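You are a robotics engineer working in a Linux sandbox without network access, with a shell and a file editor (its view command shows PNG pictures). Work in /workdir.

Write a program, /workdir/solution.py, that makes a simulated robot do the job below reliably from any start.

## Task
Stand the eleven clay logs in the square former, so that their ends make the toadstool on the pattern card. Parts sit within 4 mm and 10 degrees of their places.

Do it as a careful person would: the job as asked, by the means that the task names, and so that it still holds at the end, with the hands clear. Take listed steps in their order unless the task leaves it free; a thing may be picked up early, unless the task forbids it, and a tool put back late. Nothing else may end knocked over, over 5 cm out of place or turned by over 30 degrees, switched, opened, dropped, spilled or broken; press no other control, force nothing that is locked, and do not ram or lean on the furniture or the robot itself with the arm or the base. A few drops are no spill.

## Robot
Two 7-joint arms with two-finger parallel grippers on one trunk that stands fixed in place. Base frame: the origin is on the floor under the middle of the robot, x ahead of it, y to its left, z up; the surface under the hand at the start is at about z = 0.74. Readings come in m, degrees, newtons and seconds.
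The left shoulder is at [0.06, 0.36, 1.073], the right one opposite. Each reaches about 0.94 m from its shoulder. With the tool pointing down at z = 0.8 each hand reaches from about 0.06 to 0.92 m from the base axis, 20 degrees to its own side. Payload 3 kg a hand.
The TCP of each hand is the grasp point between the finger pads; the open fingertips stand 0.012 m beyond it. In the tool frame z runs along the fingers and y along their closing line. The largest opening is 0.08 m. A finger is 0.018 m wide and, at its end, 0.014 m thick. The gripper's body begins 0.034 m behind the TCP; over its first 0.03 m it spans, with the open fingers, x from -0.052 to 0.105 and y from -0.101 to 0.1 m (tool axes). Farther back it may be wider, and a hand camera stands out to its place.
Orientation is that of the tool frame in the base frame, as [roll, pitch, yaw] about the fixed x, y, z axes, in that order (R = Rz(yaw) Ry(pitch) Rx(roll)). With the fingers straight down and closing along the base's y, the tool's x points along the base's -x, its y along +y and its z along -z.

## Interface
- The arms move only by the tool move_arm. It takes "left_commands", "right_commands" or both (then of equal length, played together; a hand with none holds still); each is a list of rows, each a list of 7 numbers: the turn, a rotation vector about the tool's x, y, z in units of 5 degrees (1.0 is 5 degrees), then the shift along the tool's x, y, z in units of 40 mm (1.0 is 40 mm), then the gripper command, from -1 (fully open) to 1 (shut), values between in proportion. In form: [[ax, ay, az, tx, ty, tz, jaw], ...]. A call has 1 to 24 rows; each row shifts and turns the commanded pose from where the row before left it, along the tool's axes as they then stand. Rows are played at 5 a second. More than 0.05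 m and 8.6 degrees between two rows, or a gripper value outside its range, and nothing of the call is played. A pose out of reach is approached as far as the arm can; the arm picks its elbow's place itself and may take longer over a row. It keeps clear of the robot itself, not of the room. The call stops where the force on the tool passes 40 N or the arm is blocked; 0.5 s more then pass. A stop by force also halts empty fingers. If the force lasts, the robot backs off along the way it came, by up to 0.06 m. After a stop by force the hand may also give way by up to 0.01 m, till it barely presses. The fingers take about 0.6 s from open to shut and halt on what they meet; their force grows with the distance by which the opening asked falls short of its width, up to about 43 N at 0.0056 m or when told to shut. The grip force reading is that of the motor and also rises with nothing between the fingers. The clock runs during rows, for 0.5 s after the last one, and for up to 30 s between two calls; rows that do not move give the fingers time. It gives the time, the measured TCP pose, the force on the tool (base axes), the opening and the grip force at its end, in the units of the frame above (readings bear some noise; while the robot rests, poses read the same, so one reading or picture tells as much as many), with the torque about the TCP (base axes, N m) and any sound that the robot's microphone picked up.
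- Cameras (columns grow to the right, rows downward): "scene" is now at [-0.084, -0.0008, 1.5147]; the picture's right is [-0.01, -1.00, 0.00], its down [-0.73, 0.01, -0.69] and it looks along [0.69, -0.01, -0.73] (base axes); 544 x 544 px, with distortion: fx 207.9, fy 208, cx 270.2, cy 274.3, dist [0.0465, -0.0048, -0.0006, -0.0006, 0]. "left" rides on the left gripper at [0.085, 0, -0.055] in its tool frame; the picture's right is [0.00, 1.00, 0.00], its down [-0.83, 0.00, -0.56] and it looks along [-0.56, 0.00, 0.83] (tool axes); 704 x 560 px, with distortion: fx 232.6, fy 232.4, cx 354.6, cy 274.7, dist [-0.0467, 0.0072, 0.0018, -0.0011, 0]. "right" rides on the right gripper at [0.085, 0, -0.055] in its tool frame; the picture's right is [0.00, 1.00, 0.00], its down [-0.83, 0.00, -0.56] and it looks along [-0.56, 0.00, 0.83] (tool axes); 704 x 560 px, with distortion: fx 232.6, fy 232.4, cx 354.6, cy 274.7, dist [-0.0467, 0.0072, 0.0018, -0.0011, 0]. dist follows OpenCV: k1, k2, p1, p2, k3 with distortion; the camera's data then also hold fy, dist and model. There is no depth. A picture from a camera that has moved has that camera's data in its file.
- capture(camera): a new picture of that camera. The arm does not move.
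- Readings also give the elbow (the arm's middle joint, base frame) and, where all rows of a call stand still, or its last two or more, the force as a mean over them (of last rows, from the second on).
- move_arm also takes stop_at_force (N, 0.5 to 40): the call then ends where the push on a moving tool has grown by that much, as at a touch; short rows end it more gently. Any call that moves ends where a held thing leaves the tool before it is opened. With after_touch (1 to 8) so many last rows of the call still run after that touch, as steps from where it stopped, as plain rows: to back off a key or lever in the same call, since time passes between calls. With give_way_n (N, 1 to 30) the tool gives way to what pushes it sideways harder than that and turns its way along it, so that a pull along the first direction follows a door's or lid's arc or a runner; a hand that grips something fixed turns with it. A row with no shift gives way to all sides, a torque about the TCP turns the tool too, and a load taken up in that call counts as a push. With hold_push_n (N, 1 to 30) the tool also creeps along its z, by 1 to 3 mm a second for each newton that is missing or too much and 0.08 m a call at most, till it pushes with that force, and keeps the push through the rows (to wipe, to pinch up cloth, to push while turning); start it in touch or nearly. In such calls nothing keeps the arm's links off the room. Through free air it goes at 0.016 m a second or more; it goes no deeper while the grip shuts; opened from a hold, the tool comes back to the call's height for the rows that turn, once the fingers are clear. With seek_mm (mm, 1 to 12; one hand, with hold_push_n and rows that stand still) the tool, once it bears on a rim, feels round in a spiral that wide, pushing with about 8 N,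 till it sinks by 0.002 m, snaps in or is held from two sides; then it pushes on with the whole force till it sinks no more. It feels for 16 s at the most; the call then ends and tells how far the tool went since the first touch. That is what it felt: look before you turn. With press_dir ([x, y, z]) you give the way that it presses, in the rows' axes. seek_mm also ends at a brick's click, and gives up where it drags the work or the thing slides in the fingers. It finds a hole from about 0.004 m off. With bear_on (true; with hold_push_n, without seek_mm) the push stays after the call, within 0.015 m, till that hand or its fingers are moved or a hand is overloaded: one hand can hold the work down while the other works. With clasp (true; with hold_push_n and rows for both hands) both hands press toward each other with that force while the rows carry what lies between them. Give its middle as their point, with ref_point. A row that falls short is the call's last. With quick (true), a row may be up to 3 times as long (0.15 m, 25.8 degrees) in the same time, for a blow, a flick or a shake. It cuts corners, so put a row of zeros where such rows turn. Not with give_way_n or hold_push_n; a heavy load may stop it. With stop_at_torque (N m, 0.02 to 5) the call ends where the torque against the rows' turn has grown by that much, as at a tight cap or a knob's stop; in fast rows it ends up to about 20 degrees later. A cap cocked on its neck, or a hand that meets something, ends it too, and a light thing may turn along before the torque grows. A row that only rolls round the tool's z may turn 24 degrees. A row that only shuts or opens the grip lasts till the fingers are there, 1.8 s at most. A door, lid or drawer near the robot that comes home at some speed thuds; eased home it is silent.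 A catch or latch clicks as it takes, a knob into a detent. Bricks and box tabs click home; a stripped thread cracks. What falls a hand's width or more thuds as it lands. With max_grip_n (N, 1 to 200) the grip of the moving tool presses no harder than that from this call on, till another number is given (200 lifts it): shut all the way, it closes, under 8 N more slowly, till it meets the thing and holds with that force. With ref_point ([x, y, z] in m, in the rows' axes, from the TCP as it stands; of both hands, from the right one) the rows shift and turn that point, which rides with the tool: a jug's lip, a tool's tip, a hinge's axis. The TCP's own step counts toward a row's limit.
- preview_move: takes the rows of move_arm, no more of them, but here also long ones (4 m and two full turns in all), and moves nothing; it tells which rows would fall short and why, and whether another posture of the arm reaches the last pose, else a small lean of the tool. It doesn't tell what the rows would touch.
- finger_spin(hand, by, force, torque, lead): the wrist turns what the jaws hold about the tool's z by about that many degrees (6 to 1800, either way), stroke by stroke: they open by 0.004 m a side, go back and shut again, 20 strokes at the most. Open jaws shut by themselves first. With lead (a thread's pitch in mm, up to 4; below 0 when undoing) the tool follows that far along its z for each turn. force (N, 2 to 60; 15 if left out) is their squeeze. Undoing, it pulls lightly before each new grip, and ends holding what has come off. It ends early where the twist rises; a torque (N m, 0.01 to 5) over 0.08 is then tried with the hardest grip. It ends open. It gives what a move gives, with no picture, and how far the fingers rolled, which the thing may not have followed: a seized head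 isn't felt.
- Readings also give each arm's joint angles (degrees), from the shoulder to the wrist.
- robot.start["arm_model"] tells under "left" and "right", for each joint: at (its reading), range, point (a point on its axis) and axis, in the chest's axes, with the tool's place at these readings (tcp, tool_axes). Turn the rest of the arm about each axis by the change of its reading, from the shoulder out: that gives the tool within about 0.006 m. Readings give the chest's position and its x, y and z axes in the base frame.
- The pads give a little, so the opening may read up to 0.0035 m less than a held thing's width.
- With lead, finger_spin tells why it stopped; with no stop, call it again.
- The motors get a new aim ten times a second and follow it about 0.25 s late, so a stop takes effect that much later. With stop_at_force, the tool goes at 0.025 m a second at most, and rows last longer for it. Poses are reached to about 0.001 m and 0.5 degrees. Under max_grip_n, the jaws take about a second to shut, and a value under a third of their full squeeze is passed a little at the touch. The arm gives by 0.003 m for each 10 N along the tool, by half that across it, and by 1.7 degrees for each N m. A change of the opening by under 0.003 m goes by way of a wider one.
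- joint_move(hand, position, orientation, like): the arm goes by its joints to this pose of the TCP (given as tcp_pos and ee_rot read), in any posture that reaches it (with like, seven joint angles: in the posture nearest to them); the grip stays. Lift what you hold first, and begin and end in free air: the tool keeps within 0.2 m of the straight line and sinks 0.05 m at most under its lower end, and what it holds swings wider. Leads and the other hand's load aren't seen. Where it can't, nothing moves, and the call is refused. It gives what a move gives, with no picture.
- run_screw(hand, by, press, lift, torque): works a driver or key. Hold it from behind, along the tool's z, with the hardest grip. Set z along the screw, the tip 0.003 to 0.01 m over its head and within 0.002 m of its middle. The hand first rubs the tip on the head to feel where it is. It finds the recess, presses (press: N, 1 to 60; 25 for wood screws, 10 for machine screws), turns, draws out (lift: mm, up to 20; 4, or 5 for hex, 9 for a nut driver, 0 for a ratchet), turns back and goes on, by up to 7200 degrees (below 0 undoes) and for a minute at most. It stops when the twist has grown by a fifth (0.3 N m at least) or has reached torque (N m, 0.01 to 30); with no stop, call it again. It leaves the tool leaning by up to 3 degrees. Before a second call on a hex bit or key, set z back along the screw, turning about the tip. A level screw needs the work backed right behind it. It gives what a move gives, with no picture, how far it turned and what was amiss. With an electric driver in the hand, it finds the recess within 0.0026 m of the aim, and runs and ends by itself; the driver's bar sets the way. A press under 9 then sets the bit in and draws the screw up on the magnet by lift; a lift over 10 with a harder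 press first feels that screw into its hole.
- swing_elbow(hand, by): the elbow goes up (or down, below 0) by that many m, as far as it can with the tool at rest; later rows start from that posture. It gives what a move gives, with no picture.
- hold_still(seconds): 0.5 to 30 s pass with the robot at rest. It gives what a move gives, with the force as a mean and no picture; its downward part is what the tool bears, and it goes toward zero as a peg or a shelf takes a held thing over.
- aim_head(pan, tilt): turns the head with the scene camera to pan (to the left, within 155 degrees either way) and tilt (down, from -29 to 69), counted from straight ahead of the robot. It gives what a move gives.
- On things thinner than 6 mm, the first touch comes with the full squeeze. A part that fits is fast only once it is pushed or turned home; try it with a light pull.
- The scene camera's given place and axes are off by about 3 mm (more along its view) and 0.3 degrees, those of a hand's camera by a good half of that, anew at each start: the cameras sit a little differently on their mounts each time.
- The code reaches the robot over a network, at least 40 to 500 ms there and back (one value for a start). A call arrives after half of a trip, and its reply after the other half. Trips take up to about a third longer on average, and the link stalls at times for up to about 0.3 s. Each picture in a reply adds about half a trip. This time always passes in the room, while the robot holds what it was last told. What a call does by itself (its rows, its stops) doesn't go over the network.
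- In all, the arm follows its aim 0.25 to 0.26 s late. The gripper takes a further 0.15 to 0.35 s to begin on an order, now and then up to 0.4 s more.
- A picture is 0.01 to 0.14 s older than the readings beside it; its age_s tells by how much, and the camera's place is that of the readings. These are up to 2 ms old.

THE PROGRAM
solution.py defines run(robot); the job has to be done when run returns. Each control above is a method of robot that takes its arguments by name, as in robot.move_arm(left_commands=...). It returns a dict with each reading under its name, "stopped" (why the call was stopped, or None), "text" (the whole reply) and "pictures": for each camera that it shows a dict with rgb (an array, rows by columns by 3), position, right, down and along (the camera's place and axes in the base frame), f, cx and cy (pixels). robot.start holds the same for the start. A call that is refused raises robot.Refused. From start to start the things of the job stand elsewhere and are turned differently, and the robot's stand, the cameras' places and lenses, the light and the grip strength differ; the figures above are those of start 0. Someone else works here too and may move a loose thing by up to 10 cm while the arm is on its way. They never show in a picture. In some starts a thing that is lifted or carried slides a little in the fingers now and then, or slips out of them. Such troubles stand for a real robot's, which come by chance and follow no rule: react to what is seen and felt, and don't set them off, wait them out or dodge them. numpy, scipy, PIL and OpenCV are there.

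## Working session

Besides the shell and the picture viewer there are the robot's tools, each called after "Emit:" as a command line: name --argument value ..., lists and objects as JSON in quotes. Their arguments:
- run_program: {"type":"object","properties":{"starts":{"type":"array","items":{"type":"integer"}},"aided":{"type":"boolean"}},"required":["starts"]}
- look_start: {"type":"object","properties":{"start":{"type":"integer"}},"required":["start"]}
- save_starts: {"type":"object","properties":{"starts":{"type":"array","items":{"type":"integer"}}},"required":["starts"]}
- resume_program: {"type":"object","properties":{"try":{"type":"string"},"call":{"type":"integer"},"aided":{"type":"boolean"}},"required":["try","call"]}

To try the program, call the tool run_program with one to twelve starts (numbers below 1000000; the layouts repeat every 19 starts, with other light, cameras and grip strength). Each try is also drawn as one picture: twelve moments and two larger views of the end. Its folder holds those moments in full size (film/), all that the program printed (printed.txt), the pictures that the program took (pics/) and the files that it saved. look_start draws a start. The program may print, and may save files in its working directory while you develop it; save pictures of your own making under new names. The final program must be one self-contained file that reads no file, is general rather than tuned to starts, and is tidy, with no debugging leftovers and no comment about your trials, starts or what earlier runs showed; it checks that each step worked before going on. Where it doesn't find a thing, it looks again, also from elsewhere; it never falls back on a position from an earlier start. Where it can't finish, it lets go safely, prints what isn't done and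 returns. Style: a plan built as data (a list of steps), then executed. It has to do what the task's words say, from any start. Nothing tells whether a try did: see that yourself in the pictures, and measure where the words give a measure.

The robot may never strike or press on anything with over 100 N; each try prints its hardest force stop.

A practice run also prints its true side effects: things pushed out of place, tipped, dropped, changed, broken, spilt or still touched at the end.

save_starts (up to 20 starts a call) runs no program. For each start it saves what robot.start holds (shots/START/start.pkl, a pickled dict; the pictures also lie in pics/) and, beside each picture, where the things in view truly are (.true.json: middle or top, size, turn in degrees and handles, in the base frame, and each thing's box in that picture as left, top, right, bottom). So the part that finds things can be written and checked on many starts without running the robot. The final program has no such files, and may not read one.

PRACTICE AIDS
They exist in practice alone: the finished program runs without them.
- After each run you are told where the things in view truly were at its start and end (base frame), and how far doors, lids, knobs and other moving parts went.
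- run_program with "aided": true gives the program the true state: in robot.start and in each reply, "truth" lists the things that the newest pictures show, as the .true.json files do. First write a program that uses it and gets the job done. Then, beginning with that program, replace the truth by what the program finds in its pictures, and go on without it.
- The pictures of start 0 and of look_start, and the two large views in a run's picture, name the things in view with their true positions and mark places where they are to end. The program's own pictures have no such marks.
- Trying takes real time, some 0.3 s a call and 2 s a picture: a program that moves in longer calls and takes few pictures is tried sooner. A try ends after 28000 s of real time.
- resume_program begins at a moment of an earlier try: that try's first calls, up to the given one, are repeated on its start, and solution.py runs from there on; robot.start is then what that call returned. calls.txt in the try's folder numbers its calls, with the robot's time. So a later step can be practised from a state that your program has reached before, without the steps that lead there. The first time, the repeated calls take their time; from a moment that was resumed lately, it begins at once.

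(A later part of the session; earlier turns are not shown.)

View /workdir/v/a.png

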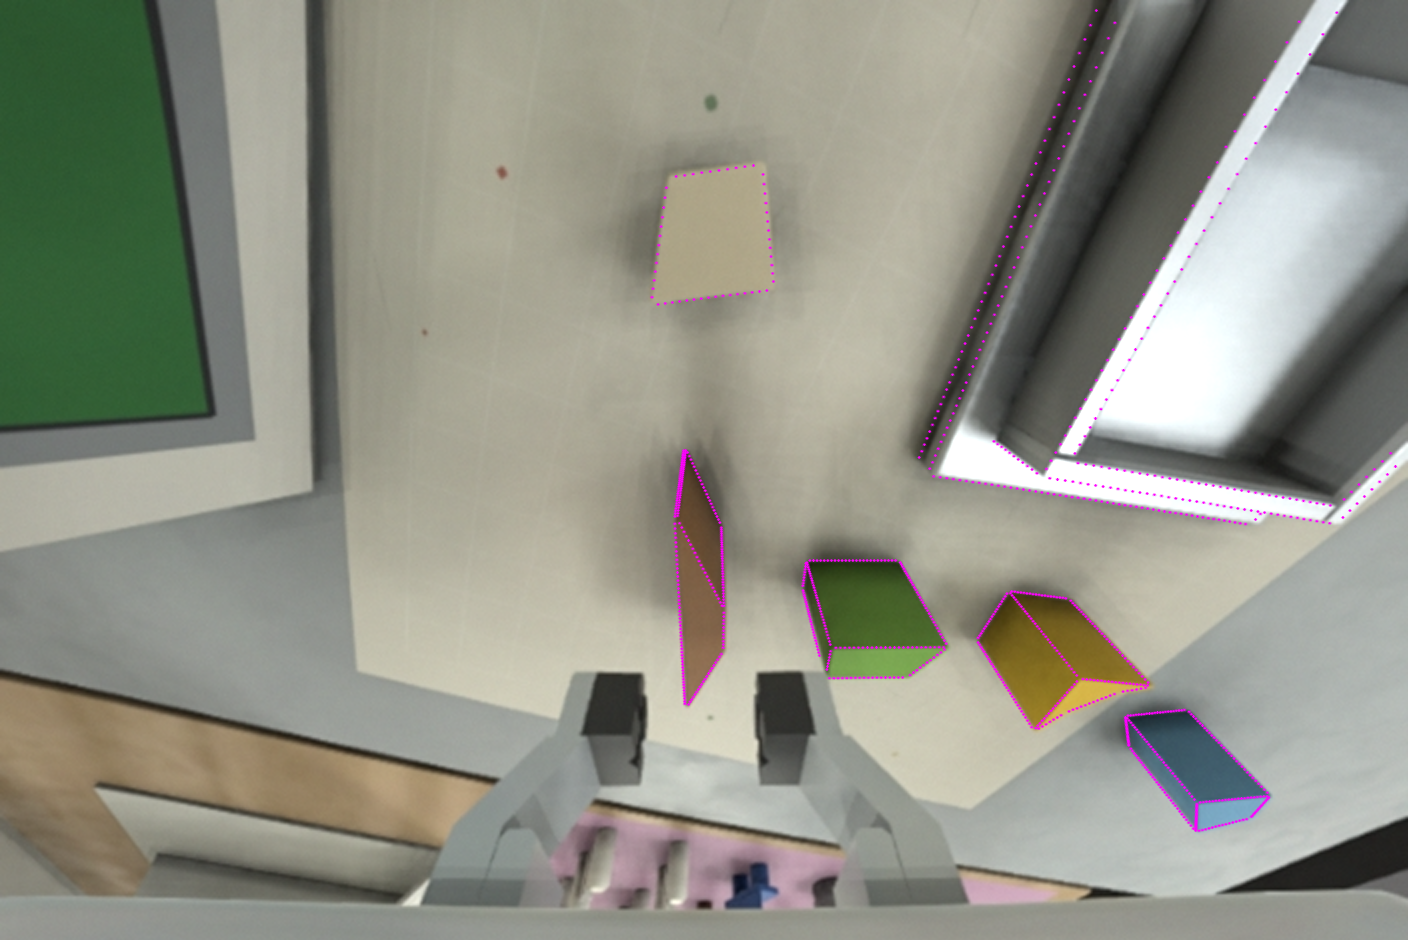

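```bash
cd /workdir && wc -l src/*.py dev/*.py && cat src/10_head.py src/20_geom.py
```

```text
    66 src/10_head.py
   204 src/20_geom.py
   171 src/30_view.py
    57 src/35_fit.py
   135 src/40_find.py
   105 src/50_arm.py
   119 src/60_plan.py
   281 src/70_job.py
    30 dev/base.py
    53 dev/calib2.py
    36 dev/calib3.py
    21 dev/calib4.py
    34 dev/calib_shapes.py
    29 dev/cam.py
    16 dev/card.py
    42 dev/colours.py
    14 dev/data.py
    16 dev/e1.py
    12 dev/e2.py
    12 dev/e3.py
    13 dev/e4.py
    10 dev/e5.py
    24 dev/e6.py
    14 dev/grips.py
  1138 dev/lib.py
    15 dev/mont.py
    16 dev/ov.py
    22 dev/replay.py
    14 dev/show.py
    29 dev/t_calib.py
    42 dev/t_grip.py
    56 dev/t_log.py
    22 dev/t_survey.py
    27 dev/t_touch.py
  2895 total
"""Stand eleven clay logs in the square former so that their ends show the toadstool.

Lengths are in metres and angles in radians unless a name says otherwise. A pose is a 4 x 4 matrix.
"""
import itertools
import math
from dataclasses import dataclass, replace
from functools import cached_property

import cv2
import numpy as np
from scipy import ndimage
from scipy.spatial import ConvexHull
from scipy.spatial.transform import Rotation

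MM = 0.001
DEG = math.pi / 180
HANDS = ("left", "right")
UP = np.array([0.0, 0.0, 1.0])
TABLE = 0.74

LOG_HEIGHT = 40 * MM
LOG_INSET = 0.5 * MM
LOG_TIP = 0.6 * MM
INNER, OUTER, FLANGE = 36 * MM, 42 * MM, 55 * MM
FLOOR, RIM, BEVEL = 8 * MM, 32 * MM, 1.5 * MM
CARD_WIDTH, CARD_LENGTH, CARD_LEAN = 0.42, 0.305, 30 * DEG
PRINT_SCALE, PRINT_MIDDLE = 3.11, (0.071, 0.134)
BLOCK_HALF, BLOCK_HEIGHT, PIN_HEIGHT = (0.075, 0.03), 0.028, 0.15

# The cells of the card: colour, and corners in mm (anticlockwise, the cap towards +y).
CELLS = {
    "yellow": ("yellow", [(-36, 36), (-36, 7), (-30, 20), (-19, 31), (-7, 36)]),
    "curved blue": ("blue", [(36, 36), (7, 36), (19, 31), (30, 20), (36, 7)]),
    "large red": ("red", [(-15, 7), (6, 7), (19, 31), (7, 36), (-7, 36), (-19, 31)]),
    "small red": ("red", [(-36, 7), (-15, 7), (-19, 31), (-30, 20)]),
    "medium red": ("red", [(6, 7), (36, 7), (30, 20), (19, 31)]),
    "brown": ("brown", [(-36, 7), (-9, -5), (6, -5), (36, 7)]),
    "small blue": ("blue", [(-36, -23), (-15, -23), (-9, -5), (-36, 7)]),
    "cream": ("cream", [(-15, -23), (7, -23), (6, -5), (-9, -5)]),
    "large blue": ("blue", [(7, -23), (36, -23), (36, 7), (6, -5)]),
    "dark green": ("dark green", [(-36, -36), (3, -36), (12, -23), (-36, -23)]),
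    "light green": ("light green", [(3, -36), (36, -36), (36, -23), (12, -23)]),
}

# Where the pads sit flat on a log, the best way first: closing direction in degrees, and the point between them in mm.
GRIPS = {
    "yellow": [(135, -30.2, 30.4)],
    "curved blue": [(45, 30.2, 30.4)],
    "large red": [(90, -1.7, 21.5), (152, -4.3, 23)],
    "small red": [(90, -21.5, 18.7), (155, -22.5, 13.7)],
    "medium red": [(90, 19.1, 18.8), (152, 24.4, 13.7), (45, 16.3, 15.5)],
    "brown": [(90, -1.5, 1)],
    "small blue": [(0, -22.6, -6), (66, -29.8, -10.6)],
    "cream": [(90, -1.8, -14)],
    "large blue": [(0, 21, -10), (112, 30.3, -10.2)],
    "dark green": [(90, -14.7, -29.5)],
    "light green": [(90, 22, -29.5)],
}

# Colours as log(red / green) and log(blue / green), with the white of the palm as zero, and how far they may stray.
TINTS = {
    "yellow": (0.19, -1.06, 0.25), "blue": (-0.35, 0.17, 0.10), "red": (0.90, -0.11, 0.35),
    "brown": (0.32, -0.40, 0.11), "cream": (0.065, -0.185, 0.055), "dark green": (-0.53, -0.50, 0.17),
    "light green": (-0.30, -0.79, 0.18), "wood": (0.26, -0.39, 0.09), "grey": (0.0, -0.01, 0.055),
}


# ---------------------------------------------------------------- geometry

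def pose_of(rotation=np.eye(3), position=(0, 0, 0)):
    pose = np.eye(4)
    pose[:3, :3], pose[:3, 3] = rotation, position
    return pose


def turn(vector):
    return Rotation.from_rotvec(vector).as_matrix()


def flat_pose(x, y, z, yaw):
    return pose_of(turn(UP * yaw), (x, y, z))


def shifted(pose, step):
    return pose_of(pose[:3, :3], pose[:3, 3] + step)


def inverse(pose):
    return pose_of(pose[:3, :3].T, -pose[:3, :3].T @ pose[:3, 3])


def apply(pose, points):
    return points @ pose[:3, :3].T + pose[:3, 3]


def yaw_of(pose):
    return math.atan2(pose[1, 0], pose[0, 0])


def lean_of(pose):
    return math.acos(np.clip(pose[2, 2], -1, 1))


def wrap(angle, period=2 * math.pi):
    return (angle + period / 2) % period - period / 2


def unit(vectors):
    return vectors / np.maximum(np.linalg.norm(vectors, axis=-1, keepdims=True), 1e-12)


def difference(a, b):
    """The shift and the rotation vector that take pose a to pose b, in the outer axes."""
    return b[:3, 3] - a[:3, 3], Rotation.from_matrix(b[:3, :3] @ a[:3, :3].T).as_rotvec()


def outward_normals(polygon):
    sides = unit(np.roll(polygon, -1, 0) - polygon)
    return np.c_[sides[:, 1], -sides[:, 0]]


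def log_outline(cell):
    """A log is a little smaller than its cell, and its sharpest corners are blunt."""
    after = outward_normals(cell)
    before = np.roll(after, 1, 0)
    corners = cell - LOG_INSET * (after + before) / (1 + (after * before).sum(1))[:, None]
    outline = []
    for i, corner in enumerate(corners):
        back, on = unit(corners[i - 1] - corner), unit(corners[(i + 1) % len(corners)] - corner)
        gape = np.linalg.norm(back - on)
        outline += [corner + back * LOG_TIP / gape, corner + on * LOG_TIP / gape] if gape < 0.5 else [corner]
    return np.array(outline)


def convex_pieces(polygon):
    if cv2.isContourConvex(np.float32(polygon / MM)):
        return [polygon]
    return [polygon[[0, i, i + 1]] for i in range(1, len(polygon) - 1)]


def band(polygon, nearest, farthest, spacing):
    """Grid points at a distance inside the polygon's edge (below 0: outside it)."""
    low, high = polygon.min(0) + min(nearest, 0), polygon.max(0) - min(nearest, 0)
    grid = itertools.product(*(np.arange(a, b, spacing) for a, b in zip(low, high)))
    contour = np.float32(polygon / MM)
    return np.array([point for point in grid
                     if nearest <= cv2.pointPolygonTest(contour, np.divide(point, MM), True) * MM <= farthest])


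def stacked(points, *heights):
    return np.array([(x, y, z) for z in heights for x, y in points])


def prism(polygon, low, high):
    return stacked(polygon, low, high)


def box(xs, ys, zs):
    return np.array(list(itertools.product(xs, ys, zs)), float)


def square(half):
    return half * np.array([(-1, -1), (1, -1), (1, 1), (-1, 1)], float)


class Solid:
    """Convex pieces, with points along the edges that a camera can make out."""

    def __init__(self, pieces, edges=(), spacing=1.2 * MM, crease_weight=0.2, bright_above=math.inf):
        self.pieces, self.crease_weight = pieces, crease_weight
        self.corners = np.vstack(pieces)
        self.middle = (self.corners.min(0) + self.corners.max(0)) / 2
        self.radius = np.linalg.norm(self.corners - self.middle, axis=1).max()
        self.planes = [np.unique(ConvexHull(piece).equations.round(7), axis=0) for piece in pieces]
        rows = [np.r_[a + (b - a) * share, unit(b - a), one, other]
                for a, b, one, other in edges
                for count in [int(np.linalg.norm(b - a) / spacing)]
                for share in (np.arange(1, count) / max(count, 1))]
        rows = np.array(rows).reshape(-1, 12)
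        self.points, self.tangents, self.face, self.other_face = (rows[:, i:i + 3] for i in (0, 3, 6, 9))
        self.skin = self.points[::2]
        self.bright = self.points[:, 2] > bright_above

    def hides(self, pose, eye, points, margin):
        """Which of the points lie behind this solid, grown by the margin, as seen from the eye."""
        back = inverse(pose)
        eye, points = apply(back, eye), apply(back, points)
        hidden = np.zeros(len(points), bool)
        for planes in self.planes:
            start = planes[:, :3] @ eye + planes[:, 3] - margin
            rate = (points - eye) @ planes[:, :3].T
            share = -start / np.where(np.abs(rate) < 1e-12, 1e-12, rate)
            enters = np.where(rate <= -1e-12, share, 0).max(1)
            hidden |= enters < np.where(rate > -1e-12, share, 1).min(1).clip(max=1)
        return hidden


def ring_edges(polygon, z, cap, sides=None):
    normals = np.c_[outward_normals(polygon), np.zeros(len(polygon))] if sides is None else sides
    ring = prism(polygon, z, z)[:len(polygon)]
    return [(ring[i], ring[(i + 1) % len(ring)], cap, normals[i]) for i in range(len(ring))]


def prism_edges(polygon, low, high):
    normals = np.c_[outward_normals(polygon), np.zeros(len(polygon))]
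    upright = [(np.r_[corner, low], np.r_[corner, high], normals[i - 1], normals[i]) for i, corner in enumerate(polygon)]
    return ring_edges(polygon, high, UP) + ring_edges(polygon, low, -UP) + upright


class LogShape(Solid):
    """A log's frame has the axes of the card, and its origin at the centre of the foot."""

    def __init__(self, name):
        self.name, self.colour = name, CELLS[name][0]
        outline = log_outline(np.array(CELLS[name][1]) * MM)
        moments = cv2.moments(np.float32(outline / MM))
        self.home = np.array([moments["m10"], moments["m01"]]) / moments["m00"] * MM
        self.outline = outline - self.home
        self.flat_pieces = convex_pieces(self.outline)
        self.core = stacked(band(self.outline, 1.2 * MM, 4 * MM, 3 * MM), 4 * MM, 20 * MM, 36 * MM)
        super().__init__([prism(piece, 0, LOG_HEIGHT) for piece in self.flat_pieces],
                         prism_edges(self.outline, 0, LOG_HEIGHT))
        self.skin = np.vstack([self.skin, stacked(band(self.outline, 2 * MM, 1, 6 * MM), LOG_HEIGHT)])


def former_shape():
    """The former's frame has its origin under its middle."""
    wall = box((-OUTER, OUTER), (INNER, OUTER), (FLOOR, RIM - BEVEL))
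    wall = np.vstack([wall, box((-OUTER, OUTER), (INNER + BEVEL, OUTER), (RIM,))])
    walls = [wall @ turn(UP * k * math.pi / 2).T for k in range(4)]
    inward = -np.c_[outward_normals(square(1)), np.zeros(4)]
    edges = (prism_edges(square(FLANGE), 0, FLOOR)[:8] + ring_edges(square(OUTER), RIM, UP)
             + prism_edges(square(OUTER), FLOOR, RIM)[8:] + ring_edges(square(INNER + BEVEL), RIM, UP, inward))
    return Solid(walls + [prism(square(FLANGE), 0, FLOOR)], edges, 2 * MM, 1.0, RIM - 0.1 * MM)


def on_card(across, up):
    """Points on the card's face. The card's frame is at the middle of its foot, with x pointing away behind it."""
    return np.stack([up * math.sin(CARD_LEAN), across, up * math.cos(CARD_LEAN)], -1)


def on_print(points):
    return on_card(PRINT_MIDDLE[0] - PRINT_SCALE * points[:, 0], PRINT_MIDDLE[1] + PRINT_SCALE * points[:, 1])


def card_shape():
    face = on_card(np.array([-1, 1, 1, -1]) * CARD_WIDTH / 2, np.array([0, 0, 1, 1]) * CARD_LENGTH)
    front = turn((0, CARD_LEAN, 0)) @ (-1, 0, 0)
    rings = [face] + [on_print(np.array(corners) * MM) for _, corners in CELLS.values()]
    edges = [(a, b, front, front) for ring in rings for a, b in zip(ring, np.roll(ring, -1, 0))]
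    return Solid([np.vstack([face, face - front * 3 * MM])], edges, 8 * MM, 1.0)


def hand_shape(opening):
    """The fingers and the palm in the tool frame, as far as the hand's own camera sees them."""
    pieces = [box((-30 * MM, 24 * MM), (-150 * MM, 150 * MM), (-90 * MM, -34 * MM))]
    for side in (-1, 1):
        def across(*offsets):
            return [side * (opening / 2 + offset * MM) for offset in offsets]
        pieces.append(box((-8.7 * MM, 8.7 * MM), across(0, 14), (-6 * MM, 11.5 * MM)))
        pieces.append(np.vstack([box((-9 * MM, 9 * MM), across(9, 16), (-4 * MM,)),
                                 box((-11 * MM, 11 * MM), across(15, 30), (-24 * MM, -34 * MM))]))
    return Solid(pieces)


SHAPES = {name: LogShape(name) for name in CELLS}
FORMER, CARD = former_shape(), card_shape()
BLOCK = Solid([prism(square(1) * BLOCK_HALF, 0, BLOCK_HEIGHT)],
              prism_edges(square(1) * BLOCK_HALF, 0, BLOCK_HEIGHT), 4 * MM)
```

```bash
cd /workdir && cat src/30_view.py src/35_fit.py src/40_find.py
```

```text
# ---------------------------------------------------------------- pictures and model fitting

OPPONENT = np.float32([[0.33, 0.33, 0.33], [0.8, -0.8, 0.0], [0.4, 0.4, -0.8]])


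def sample(image, pixels):
    """The image's values at a two-dimensional array of pixels."""
    return cv2.remap(image, np.float32(pixels), None, cv2.INTER_LINEAR, borderMode=cv2.BORDER_REPLICATE)


def camera_pose(picture):
    left, _, right = np.linalg.svd(np.array([picture["right"], picture["down"], picture["along"]], float).T)
    return pose_of(left @ right, picture["position"])


class Mount:
    """Where a hand's camera is said to sit on the tool, and where it is found to sit."""

    def __init__(self, stated):
        self.stated, self.pose = stated, stated.copy()


class View:
    def __init__(self, picture, tool, mount, opening):
        self.tool, self.mount = tool, mount
        self.fingers = hand_shape(opening)
        self.rgb = np.float32(picture["rgb"])
        self.focal = np.array([picture["f"], picture.get("fy", picture["f"])])
        self.centre = np.array([picture["cx"], picture["cy"]])
        self.dist = np.array(picture.get("dist", np.zeros(5)), float)
        self.size = np.array(self.rgb.shape[1::-1])
        self.maps = {}

    @property
    def camera(self):
        return self.tool @ self.mount.pose

    @property
    def eye(self):
        return self.camera[:3, 3]

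    def project(self, points):
        """Pixels of points; those behind or far beside the camera land far outside the picture."""
        local = apply(inverse(self.camera), points)
        depth = np.maximum(local[..., 2], 1e-4)
        x, y = local[..., 0] / depth, local[..., 1] / depth
        k1, k2, p1, p2, k3 = self.dist
        r2 = np.minimum(x * x + y * y, 5.0)
        radial = 1 + r2 * (k1 + r2 * (k2 + r2 * k3))
        cx, cy = x.clip(-2.3, 2.3), y.clip(-2.3, 2.3)
        bent = np.stack([x * radial + 2 * p1 * cx * cy + p2 * (r2 + 2 * cx * cx),
                         y * radial + 2 * p2 * cx * cy + p1 * (r2 + 2 * cy * cy)], -1)
        return (bent * self.focal + self.centre).clip(-5000, 5000)

    def rays(self, pixels):
        matrix = np.array([[self.focal[0], 0, self.centre[0]], [0, self.focal[1], self.centre[1]], [0, 0, 1]])
        flat = cv2.undistortPointsIter(np.float64(pixels).reshape(-1, 1, 2), matrix, self.dist, None, None, (1, 20, 0))
        return np.c_[flat[:, 0], np.ones(len(flat))] @ self.camera[:3, :3].T

    def on_level(self, pixels, z):
        rays = self.rays(pixels)
        return self.eye + rays * ((z - self.eye[2]) / np.minimum(rays[:, 2], -1e-3))[:, None]

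    def inside(self, pixels, border=4):
        return ((pixels > border) & (pixels < self.size - 1 - border)).all(-1)

    @cached_property
    def clear(self):
        """1 where the hand does not hide the room."""
        grid = np.stack(np.meshgrid(*(np.arange(1.5, length, 4) for length in self.size)), -1)
        hidden = self.fingers.hides(self.tool, self.eye, self.eye + 0.3 * unit(self.rays(grid)), 1.5 * MM)
        return cv2.resize(np.float32(~hidden).reshape(grid.shape[:2]), self.rgb.shape[1::-1])

    @cached_property
    def levels(self):
        """Logarithms of red, green and blue, as shares of the white of the palm."""
        levels = np.log(cv2.GaussianBlur(self.rgb, (0, 0), 0.8) + 3)
        width, height = self.size
        return levels - np.median(levels[height * 7 // 8:, width // 6:-width // 6].reshape(-1, 3), axis=0)

    def shows(self, colour):
        """How well each pixel matches the colour, from 0 to 1. Grey counts where it has edges."""
        if colour not in self.maps:
            red, green, blue = np.moveaxis(self.levels, 2, 0)
            redness, blueness, spread = TINTS[colour]
            match = np.exp(-(((red - green - redness) ** 2 + (blue - green - blueness) ** 2) / spread ** 2) ** 2)
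            if colour == "red":
                match = np.maximum(match, ndimage.binary_fill_holes(match > 0.3))
            if colour == "grey":
                slope = np.hypot(*np.gradient(green))
                match = cv2.GaussianBlur(match * (slope / 0.03).clip(0, 1), (0, 0), 1.5)
            self.maps[colour] = np.float32(match)
        return self.maps[colour]


@dataclass(eq=False)
class Thing:
    """A solid at a pose: in the base frame, or in the tool frame of the hand that holds it."""
    shape: Solid
    pose: np.ndarray
    held: bool = False
    score: float = 0.0

    def seen_from(self, view):
        return view.tool @ self.pose if self.held else self.pose

    def moved(self, pose):
        return Thing(self.shape, pose, self.held)


@dataclass
class Marks:
    """Points on a thing's edges as one view should show them."""
    points: np.ndarray
    pixels: np.ndarray
    normals: np.ndarray
    rim: np.ndarray
    bright: np.ndarray

    def only(self, keep):
        return Marks(*(values[keep] for values in vars(self).values()))


def may_overlap(view, one, other):
    sights = [apply(item.seen_from(view), item.shape.middle) - view.eye for item in (one, other)]
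    spans = [math.asin(min(item.shape.radius / np.linalg.norm(sight), 1)) for item, sight in zip((one, other), sights)]
    return unit(sights[0]) @ unit(sights[1]) > math.cos(sum(spans))


def visible_marks(view, thing, others):
    shape, pose, eye = thing.shape, thing.seen_from(view), view.eye
    sight = unit(apply(inverse(pose), eye) - shape.points)
    one, other = (sight * shape.face).sum(1), (sight * shape.other_face).sum(1)
    points = apply(pose, shape.points)
    pixels = view.project(points)
    keep = np.flatnonzero((np.maximum(one, other) > 0.02) & view.inside(pixels))
    blockers = [(shape, pose, -0.15 * MM)] * (len(shape.pieces) > 1) + [(view.fingers, view.tool, 0.6 * MM)]
    blockers += [(item.shape, item.seen_from(view), 0.2 * MM) for item in others
                 if item.shape is not shape and may_overlap(view, item, thing)]
    for solid, where, margin in blockers:
        if len(keep):
            keep = keep[~solid.hides(where, eye, points[keep], margin)]
    points, pixels, one, other = points[keep], pixels[keep], one[keep], other[keep]
    along = view.project(points + shape.tangents[keep] @ pose[:3, :3].T * 0.1 * MM) - pixels
    normals = unit(along)[:, ::-1] * (1, -1)
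    faces = np.array([shape.face[keep], shape.other_face[keep]])
    seen, beyond = np.where((one > 0.02)[:, None], faces, faces[::-1])
    outward = beyond - seen * (seen * beyond).sum(1)[:, None]
    outward = view.project(points + outward @ pose[:3, :3].T * 0.1 * MM) - pixels
    normals *= np.where((normals * outward).sum(1) < 0, -1, 1)[:, None]
    marks = Marks(shape.points[keep], pixels, normals, np.minimum(one, other) < 0.02, shape.bright[keep])
    return marks.only(np.linalg.norm(along, axis=1) > 0.02)


def measure_edges(view, marks, reach):
    """For each mark, the offset in pixels to the clearest edge across it, and that edge's contrast."""
    offsets = np.arange(-reach - 2, reach + 2.01, 0.5)
    lines = marks.pixels[:, None] + marks.normals[:, None] * offsets[None, :, None]
    along = (marks.normals[:, ::-1] * (1, -1))[:, None]
    profile = sum(sample(view.rgb, lines + along * step) for step in (-1, 0, 1)) / 3
    slope = ndimage.gaussian_filter1d(profile @ OPPONENT.T, 1.0, axis=1, order=1) * 2
    slope[..., 0] *= np.where(marks.bright[:, None] & (slope[..., 0] > 0), 0.1, 1)
    contrast = np.linalg.norm(slope, axis=2)
    peaks = (contrast >= np.roll(contrast, 1, 1)) & (contrast >= np.roll(contrast, -1, 1)) & (np.abs(offsets) <= reach)
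    best = (contrast * peaks * np.exp(-0.5 * (offsets / reach) ** 2)).argmax(1).clip(1, len(offsets) - 2)
    rows = np.arange(len(best))
    low, top, high = (contrast[rows, best + k] for k in (-1, 0, 1))
    fine = (0.5 * (high - low) / np.maximum(2 * top - low - high, 1e-6)).clip(-0.5, 0.5)
    return offsets[best] + 0.5 * fine, top * peaks[rows, best]


STANDING = np.array([1.0, 1.0, 1e-6, 1e-6, 1e-6, 1.0])
MOUNT_DOUBT = np.array([2 * MM] * 3 + [0.2 * DEG] * 3)


def nudged(pose, step):
    return pose_of(turn(step[3:]) @ pose[:3, :3], pose[:3, 3] + step[:3])


def fit(things, views, others=(), reaches=(5, 3, 1.5), doubt=STANDING, calibrate=False, farthest=1.0):
    """Move the things till their edges lie on those in the pictures, and score each by how many do.

    doubt is how far each thing may be from its present pose: shifts, then turns, in its outer axes.
    With calibrate, the cameras' mounts are adjusted too.
    """
    mounts = list({id(view.mount): view.mount for view in views}.values()) if calibrate else []
    blocks = list(things) + mounts
    anchors = [thing.pose for thing in things] + [mount.stated for mount in mounts]
    doubts = np.concatenate([np.broadcast_to(doubt, (len(things), 6)).ravel()] + [MOUNT_DOUBT] * len(mounts))
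    blockers = list(things) + list(others)
    for reach in reaches:
        found = []
        for view, thing in itertools.product(views, things):
            if np.linalg.norm(view.eye - thing.seen_from(view)[:3, 3]) < farthest:
                marks = visible_marks(view, thing, blockers)
                if len(marks.points) > 3:
                    offsets, contrast = measure_edges(view, marks, reach)
                    weights = (contrast / 8).clip(0, 1) ** 2 * np.where(marks.rim, 1, thing.shape.crease_weight)
                    found.append((view, thing, marks, marks.pixels + marks.normals * offsets[:, None], weights))
        for scale in (0.5 * reach, 0.3 * reach, 0.25 * reach):
            normal = np.diag(doubts ** -2.0)
            pull = np.concatenate([np.concatenate(difference(block.pose, anchor))
                                   for block, anchor in zip(blocks, anchors)]) * doubts ** -2.0
            for view, thing, marks, targets, weights in found:
                points = apply(thing.seen_from(view), marks.points)
                pixels = view.project(points[:, None] + np.vstack([np.zeros(3), np.eye(3) * 1e-5]))
                misses = ((targets - pixels[:, 0]) * marks.normals).sum(1)
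                slopes = ((pixels[:, 1:] - pixels[:, :1]) * marks.normals[:, None]).sum(2) / 1e-5
                in_tool, slopes_in_tool = apply(inverse(view.tool), points), slopes @ view.tool[:3, :3]
                terms = [(thing, in_tool, slopes_in_tool) if thing.held else (thing, points, slopes)]
                terms += [(view.mount, in_tool, -slopes_in_tool)] * calibrate
                columns = np.concatenate([6 * blocks.index(block) + np.arange(6) for block, _, _ in terms])
                jacobian = np.hstack([np.c_[slope, np.cross(at - block.pose[:3, 3], slope)] for block, at, slope in terms])
                weighted = jacobian.T * weights / (1 + (misses / scale) ** 2) ** 2
                normal[np.ix_(columns, columns)] += weighted @ jacobian
                pull[columns] += weighted @ misses
            for block, step in zip(blocks, np.linalg.solve(normal, pull).reshape(-1, 6)):
                block.pose = nudged(block.pose, step)
    for thing in things:
        hits = total = 0.0
        for view, _, marks, targets, weights in (entry for entry in found if entry[1] is thing):
            misses = ((targets - view.project(apply(thing.seen_from(view), marks.points))) * marks.normals).sum(1)
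            worth = np.where(marks.rim, 1, thing.shape.crease_weight)
            hits += (np.exp(-0.5 * (misses / 0.6) ** 2) * (weights / worth * 8).clip(0, 1) * worth).sum()
            total += worth.sum()
        thing.score = hits / (total + 5)


# ---------------------------------------------------------------- searching the table

LEVEL = 4 * MM
WORKSPACE = np.array([(0.25, -0.6), (1.1, 0.55)])


def probes(colour, points, weight=1.0):
    """Points where a colour should show, or with a weight below 0 should not."""
    return [(colour, point, weight / len(points)) for point in points]


def log_probes(shape, rest):
    shadow = cv2.convexHull(np.float32(apply(rest, shape.corners)[:, :2]))[:, 0]
    top = apply(rest, shape.corners)[:, 2].max()
    outside = stacked(band(shadow, -7 * MM, -3 * MM, 4.5 * MM), LEVEL, top - LEVEL)
    return probes(shape.colour, apply(rest, shape.core)) + probes(shape.colour, outside, -0.7)


def former_probes():
    inside = np.vstack([stacked(band(square(OUTER), 0, 6 * MM, 6 * MM), RIM),
                        stacked(band(square(FLANGE), 0, 7 * MM, 7 * MM), FLOOR)])
    return probes("grey", inside) + probes("grey", stacked(band(square(FLANGE), -18 * MM, -8 * MM, 10 * MM), 0), -0.7)


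def block_probes():
    top = square(1) * BLOCK_HALF
    return (probes("wood", stacked(band(top, 2 * MM, 12 * MM, 10 * MM), BLOCK_HEIGHT))
            + probes("wood", stacked(band(top, -18 * MM, -8 * MM, 10 * MM), BLOCK_HEIGHT), -1.0))


def card_probes():
    lower = [CELLS[name] for name in ("dark green", "light green", "small blue", "cream", "large blue")]
    return [probe for colour, corners in lower
            for probe in probes(colour, on_print(band(np.array(corners) * MM, 0.5 * MM, 3 * MM, 3.2 * MM)), 0.2)]


class Evidence:
    """How strongly the views agree on each colour, on level grids over a patch of the table."""

    def __init__(self, views, corners, step):
        self.views, self.step = views, step
        self.grid = np.stack(np.meshgrid(*(np.arange(a, b, step) for a, b in zip(*corners)), indexing="ij"), -1)
        self.sights, self.layers = {}, {}

    def layer(self, colour, level):
        if level not in self.sights:
            points = np.dstack([self.grid, np.full(self.grid.shape[:2], TABLE + level * LEVEL)])
            self.sights[level] = [(pixels, view.inside(pixels) * sample(view.clear, pixels))
                                  for view in self.views for pixels in [np.float32(view.project(points))]]
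        if (colour, level) not in self.layers:
            sights = list(zip(self.views, self.sights[level]))
            agreed = sum(sample(view.shows(colour), pixels) * seen for view, (pixels, seen) in sights)
            self.layers[colour, level] = np.float32((agreed + 0.03) / (sum(seen for _, (_, seen) in sights) + 0.1))
        return self.layers[colour, level]

    def match(self, marks, yaw):
        total, rotation = np.zeros(self.grid.shape[:2], np.float32), turn(UP * yaw)
        for colour, point, weight in marks:
            cells = np.round(rotation[:2] @ point / self.step).astype(int).clip(1 - np.array(total.shape), None)
            here = tuple(slice(max(-cell, 0), max(size - max(cell, 0), 0)) for cell, size in zip(cells, total.shape))
            there = tuple(slice(max(cell, 0), size + min(cell, 0)) for cell, size in zip(cells, total.shape))
            total[here] += np.float32(weight) * self.layer(colour, round(point[2] / LEVEL))[there]
        return total

    def search(self, marks, yaws, count=1, allowed=None):
        """The places that match best, each as its score and a pose for each yaw, the best one first."""
        scores = np.array([self.match(marks, yaw) for yaw in yaws])
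        if allowed:
            scores[:, ~allowed(self.grid)] = -1
        places, near = [], math.ceil(10 * MM / self.step)
        for _ in range(count):
            i, j = np.unravel_index(scores.max(0).argmax(), scores.shape[1:])
            rows, columns = slice(max(i - near, 0), i + near + 1), slice(max(j - near, 0), j + near + 1)
            patch = scores[:, rows, columns].reshape(len(yaws), -1)
            spots = self.grid[rows, columns].reshape(-1, 2)[patch.argmax(1)]
            places.append((patch.max(), [flat_pose(*spots[k], TABLE, yaws[k]) for k in np.argsort(-patch.max(1))]))
            scores[:, max(i - 2 * near, 0):i + 2 * near, max(j - 2 * near, 0):j + 2 * near] = -1
        return places


def angles(stop, step, start=0):
    return np.radians(np.arange(start, stop, step))


def share_seen(view, thing, others):
    return len(visible_marks(view, thing, others).points) / len(thing.shape.points)


def colour_share(thing, views, others):
    """How much of what is visible of a log's body has the log's colour."""
    matches = [[0.0]]
    for view in views:
        points = apply(thing.seen_from(view), thing.shape.core)
        pixels = view.project(points)
        seen = view.inside(pixels) & (sample(view.clear, pixels[None])[0] > 0.5)
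        for item in others:
            if item.shape is not thing.shape and may_overlap(view, item, thing):
                seen &= ~item.shape.hides(item.seen_from(view), view.eye, points, 0)
        matches.append(sample(view.shows(thing.shape.colour), pixels[None])[0][seen])
    return float(np.concatenate(matches).mean())


def best_fit(shape, poses, views, others):
    """Fit a log from each of the poses, in the views that show the place best, and keep the best fit."""
    trials = [Thing(shape, pose) for pose in poses]
    views = sorted(views, key=lambda view: -share_seen(view, trials[0], others)
                   / np.linalg.norm(view.eye - poses[0][:3, 3]))[:3]
    for count, reaches in ((1, (7, 4, 2)), (3, (4, 2.5, 1.5))):
        for trial in trials:
            fit([trial], views[:count], others, reaches)
        kinds = []
        for trial in sorted(trials, key=lambda trial: -trial.score):
            if all(np.linalg.norm(difference(trial.pose, kind.pose)[1]) > 10 * DEG for kind in kinds):
                kinds.append(trial)
        trials = kinds[:3]
    trials[0].score *= min(colour_share(trials[0], views, others) / 0.6, 1)
    return trials[0]


def find_logs(names, views, others, area=WORKSPACE, allowed=None):
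    """The best reading of the views as these logs, no two in one place."""
    evidence, found = Evidence(views, area, 3.5 * MM), {}
    for colour in {CELLS[name][0] for name in names}:
        group = [name for name in names if CELLS[name][0] == colour]
        options = [[best_fit(SHAPES[name], poses, views, others)
                    for score, poses in evidence.search(log_probes(SHAPES[name], np.eye(4)), angles(360, 24), len(group) + 1, allowed)
                    if score > 0.35] + [None] for name in group]
        readings = [[log for log in reading if log] for reading in itertools.product(*options)]
        best = max((reading for reading in readings
                    if all(np.linalg.norm(a.pose[:3, 3] - b.pose[:3, 3]) > 12 * MM for a, b in itertools.combinations(reading, 2))),
                   key=lambda reading: sum(log.score - 0.3 for log in reading))
        found.update({log.shape.name: log for log in best})
    return found
```

```bash
cd /workdir && cat src/50_arm.py src/60_plan.py
```

```text
# ---------------------------------------------------------------- the arms

MAX_OPENING, FINGERTIP = 80 * MM, 12 * MM
WRIST_BACK, WRIST_ASIDE, FOREARM_KINK = 0.207, 0.088, 12 * DEG


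def tool_pose(position, heading=0.0, pitch=0.0):
    """Fingers down. At heading 0 the camera is on the robot's side and looks ahead; pitch swings the fingers ahead."""
    return pose_of(turn(UP * heading) @ np.diag([-1.0, 1.0, -1.0]) @ turn((0, -pitch, 0)), position)


def raised(pose, by):
    return shifted(pose, UP * by)


class Arm:
    def __init__(self, robot, hand):
        self.robot, self.hand, self.side = robot, hand, 1 if hand == "left" else -1
        model = robot.start["arm_model"][hand]
        self.shoulder, elbow, wrist = np.array(model["point"])[[0, 3, 4]] + robot.start["chest position"]
        self.upper, self.fore = np.linalg.norm(elbow - self.shoulder), np.linalg.norm(wrist - elbow)
        self.bend_range, self.roll_range = np.radians(model["range"][5:])
        self.read(robot.start)
        self.aim, self.asked_opening = self.pose, MAX_OPENING
        self.mount = Mount(inverse(self.pose) @ camera_pose(robot.start["pictures"][hand]))

    def read(self, reply):
        def value(name):
            return reply[f"{self.hand}_{name}"]
        self.pose = pose_of(Rotation.from_euler("xyz", value("ee_rot"), degrees=True).as_matrix(), value("tcp_pos"))
        self.opening, self.stopped = value("grip_width"), reply["stopped"]

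    def strain(self, pose):
        """How awkward the pose is for this arm: 0 if easy, infinite if out of reach."""
        x, y, z = (pose[:3, 3] - self.shoulder) @ pose[:3, :3] - (0, 0, WRIST_BACK)
        aside = math.hypot(x, y) - WRIST_ASIDE
        span, longest = math.hypot(aside, z), self.upper + self.fore
        roll = abs(wrap(-self.side * math.atan2(y, -x) - self.roll_range.mean())) - np.ptp(self.roll_range) / 2
        across = -self.side * pose[1, 3]
        if not 0.25 < span < longest - 5 * MM or roll > 8 * DEG or across > 0.25:
            return math.inf
        fold = math.acos((self.fore ** 2 + span ** 2 - self.upper ** 2) / (2 * self.fore * span))
        if math.atan2(aside, z) - fold - FOREARM_KINK < self.bend_range[0] + 6 * DEG:
            return math.inf
        return max(span - longest + 0.035, 0) / 0.015 + max(roll + 20 * DEG, 0) / (12 * DEG) + max(across, 0) / 0.15

    def heading(self, pose):
        """The hand's heading, counted so that turning from one to another never passes the wrist's stop."""
        x, y, _ = pose[:3, 3] - WRIST_BACK * pose[:3, 2] - self.shoulder
        middle = math.atan2(y, x) + self.side * self.roll_range.mean()
        return middle + wrap(math.atan2(-pose[0, 1], pose[1, 1]) - middle)

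    def course(self, start, poses, step):
        """Poses one row apart, along straight lines from the start through the given ones."""
        course = [start]
        for end in poses:
            start = course[-1]
            swing = self.heading(end) - self.heading(start)
            swing = wrap(swing) if abs(wrap(swing)) < 15 * DEG else swing
            shift, tip = difference(start, pose_of(turn(-UP * swing) @ end[:3, :3], end[:3, 3]))
            count = math.ceil(max(np.linalg.norm(shift) / step, math.hypot(swing, np.linalg.norm(tip)) / (8 * DEG)) - 1e-6)
            course += [pose_of(turn(UP * swing * share) @ turn(tip * share) @ start[:3, :3], start[:3, 3] + shift * share)
                       for share in np.arange(1, count + 1) / max(count, 1)]
        return course

    def row(self, shift=np.zeros(3), rotation=np.zeros(3)):
        jaw = np.clip(1 - 2 * self.asked_opening / MAX_OPENING, -1, 1)
        return [float(value) for value in (*(rotation / (5 * DEG)), *(shift / (40 * MM)), jaw)]

    def play(self, rows, **options):
        for first in range(0, len(rows), 24):
            self.read(self.robot.move_arm(**{f"{self.hand}_commands": rows[first:first + 24]}, **options))
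            if self.stopped:
                break

    def move(self, *poses, step=40 * MM, rest=0, **options):
        """Go through the poses, then rest for so many rows. Tells whether the last pose was reached."""
        course = self.course(self.aim, poses, step)
        rows = [self.row(*difference(np.eye(4), inverse(a) @ b)) for a, b in zip(course, course[1:])]
        self.play(rows + [self.row()] * rest or [self.row()], **options)
        shift, rotation = difference(self.pose, poses[-1])
        reached = not self.stopped and np.linalg.norm(shift) < 8 * MM and np.linalg.norm(rotation) < 3 * DEG
        self.aim = poses[-1] if reached else self.pose
        return reached

    def settle(self, pose, within, tries=2, **options):
        """Take up the little by which the joints fall short of the pose."""
        for _ in range(tries):
            shift, rotation = difference(self.pose, pose)
            if np.linalg.norm(shift) + np.linalg.norm(rotation) * 20 * MM < within:
                break
            self.aim = self.pose
            if not self.move(pose, rest=1, **options):
                return False
        return True

    def set_opening(self, opening, **options):
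        self.asked_opening = opening
        self.play([self.row()], **options)

    def look(self):
        picture = self.robot.capture(camera=self.hand)["pictures"][self.hand]
        return View(picture, self.pose, self.mount, self.opening)


# ---------------------------------------------------------------- choosing grips and ways

GRIP_DEPTH = 7 * MM
LOG_TOPS = FLOOR + LOG_HEIGHT
CARRY = TABLE + LOG_TOPS + LOG_HEIGHT + FINGERTIP + 6 * MM
HOVER = 25 * MM
PITCHES = np.radians([0, -7, 7, -14, 14, -22, -30, -38])
RELAY_COST = 9


def hand_boxes(opening):
    """The hand as boxes in the tool frame: their low and their high corners."""
    half = opening / MM / 2
    fingers = np.array([[(-9, half, -4), (9, half + 15, 12)], [(-10, half + 3, -14), (10, half + 23, -4)],
                        [(-11, half + 6, -34), (11, half + 31, -14)]])
    body = [[(-35, -102, -110), (35, 102, -34)], [(-53, -30, -110), (107, 30, -34)], [(-70, -70, -300), (70, 70, -110)]]
    return np.sort(np.concatenate([fingers, fingers * (1, -1, 1), body]), axis=1) * MM


def furniture(card, block):
    """Points on the tall things: the card with its stand, the pin block with its pins, and the card behind that."""
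    across, up = np.meshgrid(np.linspace(-0.5, 0.5, 36) * CARD_WIDTH, np.linspace(0, CARD_LENGTH, 26))
    face = on_card(across.ravel(), up.ravel())
    sides = face[np.abs(face[:, 1]) > CARD_WIDTH / 2 - 1 * MM]
    stand = np.vstack([face] + [sides + (back, 0, 0) for back in np.arange(0.015, 0.19, 0.015)])
    clouds = [apply(card.pose, stand)]
    if block:
        pins = stacked(band(square(1) * (0.056, 0.008), -1 * MM, 1, 8 * MM), *np.linspace(0, PIN_HEIGHT, 11))
        aside = np.sign(block.pose[1, 3] - card.pose[1, 3]) * (CARD_WIDTH / 2 - 0.07)
        clouds += [apply(block.pose, np.vstack([BLOCK.skin, pins])), face + (card.pose[0, 3], block.pose[1, 3] + aside, TABLE)]
    return np.vstack(clouds)


class Room:
    """What a hand has to keep clear of, as points, each with a berth of its own."""

    def __init__(self, fixed, things):
        self.points = np.vstack([fixed] + [apply(thing.pose, thing.shape.skin) for thing in things])
        self.berths = np.where(np.arange(len(self.points)) < len(fixed), 5 * MM, 0)

    def clearance(self, pose, opening):
        boxes = hand_boxes(opening)
        middles, halves = boxes.mean(1), np.ptp(boxes, axis=1) / 2
        near = np.linalg.norm(self.points - apply(pose, -0.1 * UP), axis=1) < 0.22
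        gaps = (np.abs(apply(inverse(pose), self.points[near])[:, None] - middles) - halves).max(2).min(1)
        lowest = (apply(pose, middles)[:, 2] - halves @ np.abs(pose[2, :3])).min()
        return min((gaps - self.berths[near]).min(initial=1), lowest - TABLE + 3 * MM)


@dataclass(eq=False)
class Hold:
    """A way for an arm to hold a log: the tool's pose in the log's frame, and the width between the pads."""
    arm: Arm
    tool: np.ndarray
    width: float
    cost: float
    firm: bool
    opening: float = 0.0


def pinch(outline, angle, point):
    """The middle and the width of the part of an outline that pads closing along this angle take between them."""
    axis = np.array([math.cos(angle), math.sin(angle)])
    ring = np.linspace(outline, np.roll(outline, -1, 0), 200).reshape(-1, 2) - point
    along = ring[np.abs(ring @ (-axis[1], axis[0])) < 8.7 * MM] @ axis
    return point + axis * (along.max() + along.min()) / 2, np.ptp(along)


def upright_holds(shape, arms):
    """The flat grips on a standing log, and a less sure one across its two farthest corners."""
    grips = [(angle * DEG, np.array(point) * MM - shape.home, rank * 1.5, True)
             for rank, (angle, *point) in enumerate(GRIPS[shape.name])]
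    a, b = max(itertools.combinations(shape.outline, 2), key=lambda pair: np.linalg.norm(pair[0] - pair[1]))
    grips.append((math.atan2(*(b - a)[::-1]), (a + b) / 2, 4, False))
    holds = []
    for angle, point, cost, firm in grips:
        point, width = pinch(shape.outline, angle, point)
        for arm, heading, pitch in itertools.product(arms, (angle - 90 * DEG, angle + 90 * DEG), PITCHES):
            tool = tool_pose((*point, LOG_HEIGHT - GRIP_DEPTH), heading, pitch) @ pose_of(position=-UP * FINGERTIP)
            holds.append(Hold(arm, tool, width, cost + abs(pitch) / (8 * DEG), firm))
    return holds


def cost_at(hold, log_pose, room):
    """What it costs to use the hold on a log at this pose, and the opening that the fingers have room for there."""
    tool = log_pose @ hold.tool
    strain = max(hold.arm.strain(raised(tool, by)) for by in (0, 70 * MM))
    if strain < math.inf:
        for cost, gap, margin in ((0, 7 * MM, 4 * MM), (0.7, 4 * MM, 2.5 * MM), (2.5, 2.5 * MM, 1.2 * MM)):
            opening = min(hold.width + 2 * gap, MAX_OPENING)
            if room.clearance(tool, opening) > margin:
                return strain + cost, opening
    return math.inf, 0.0


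def cheapest(costs):
    """The cheapest of (cost, option) pairs, or an infinite cost and None."""
    return min((pair for pair in costs if pair[0] < math.inf), key=lambda pair: pair[0], default=(math.inf, None))


def free_way(arm, goal, opening, room):
    """Poses that lead to the goal: up, across and down, by a detour towards the robot where that is needed."""
    def over(pose, height, pull):
        inward = unit(np.array([0.4, 0.12 * arm.side, pose[2, 3]]) - pose[:3, 3])
        return shifted(raised(pose, max(height - pose[2, 3], 0)), inward * pull)

    def risk(way):
        return sum((arm.strain(pose) == math.inf) + 100 * max(3 * MM - room.clearance(pose, opening), 0) / MM
                   for pose in arm.course(way[0], way[1:-1], 25 * MM)[1:-1])

    ways = []
    for height, pull in ((CARRY, 0), (CARRY, 0.04), (CARRY, 0.09), (CARRY + 0.04, 0.09), (CARRY + 0.09, 0.16)):
        way = [over(arm.aim, CARRY, 0), over(arm.aim, height, pull), over(goal, height, pull), over(goal, CARRY, 0), goal]
        ways.append((risk(way), way))
        if ways[-1][0] == 0:
            break
    return cheapest(ways)[1]
```

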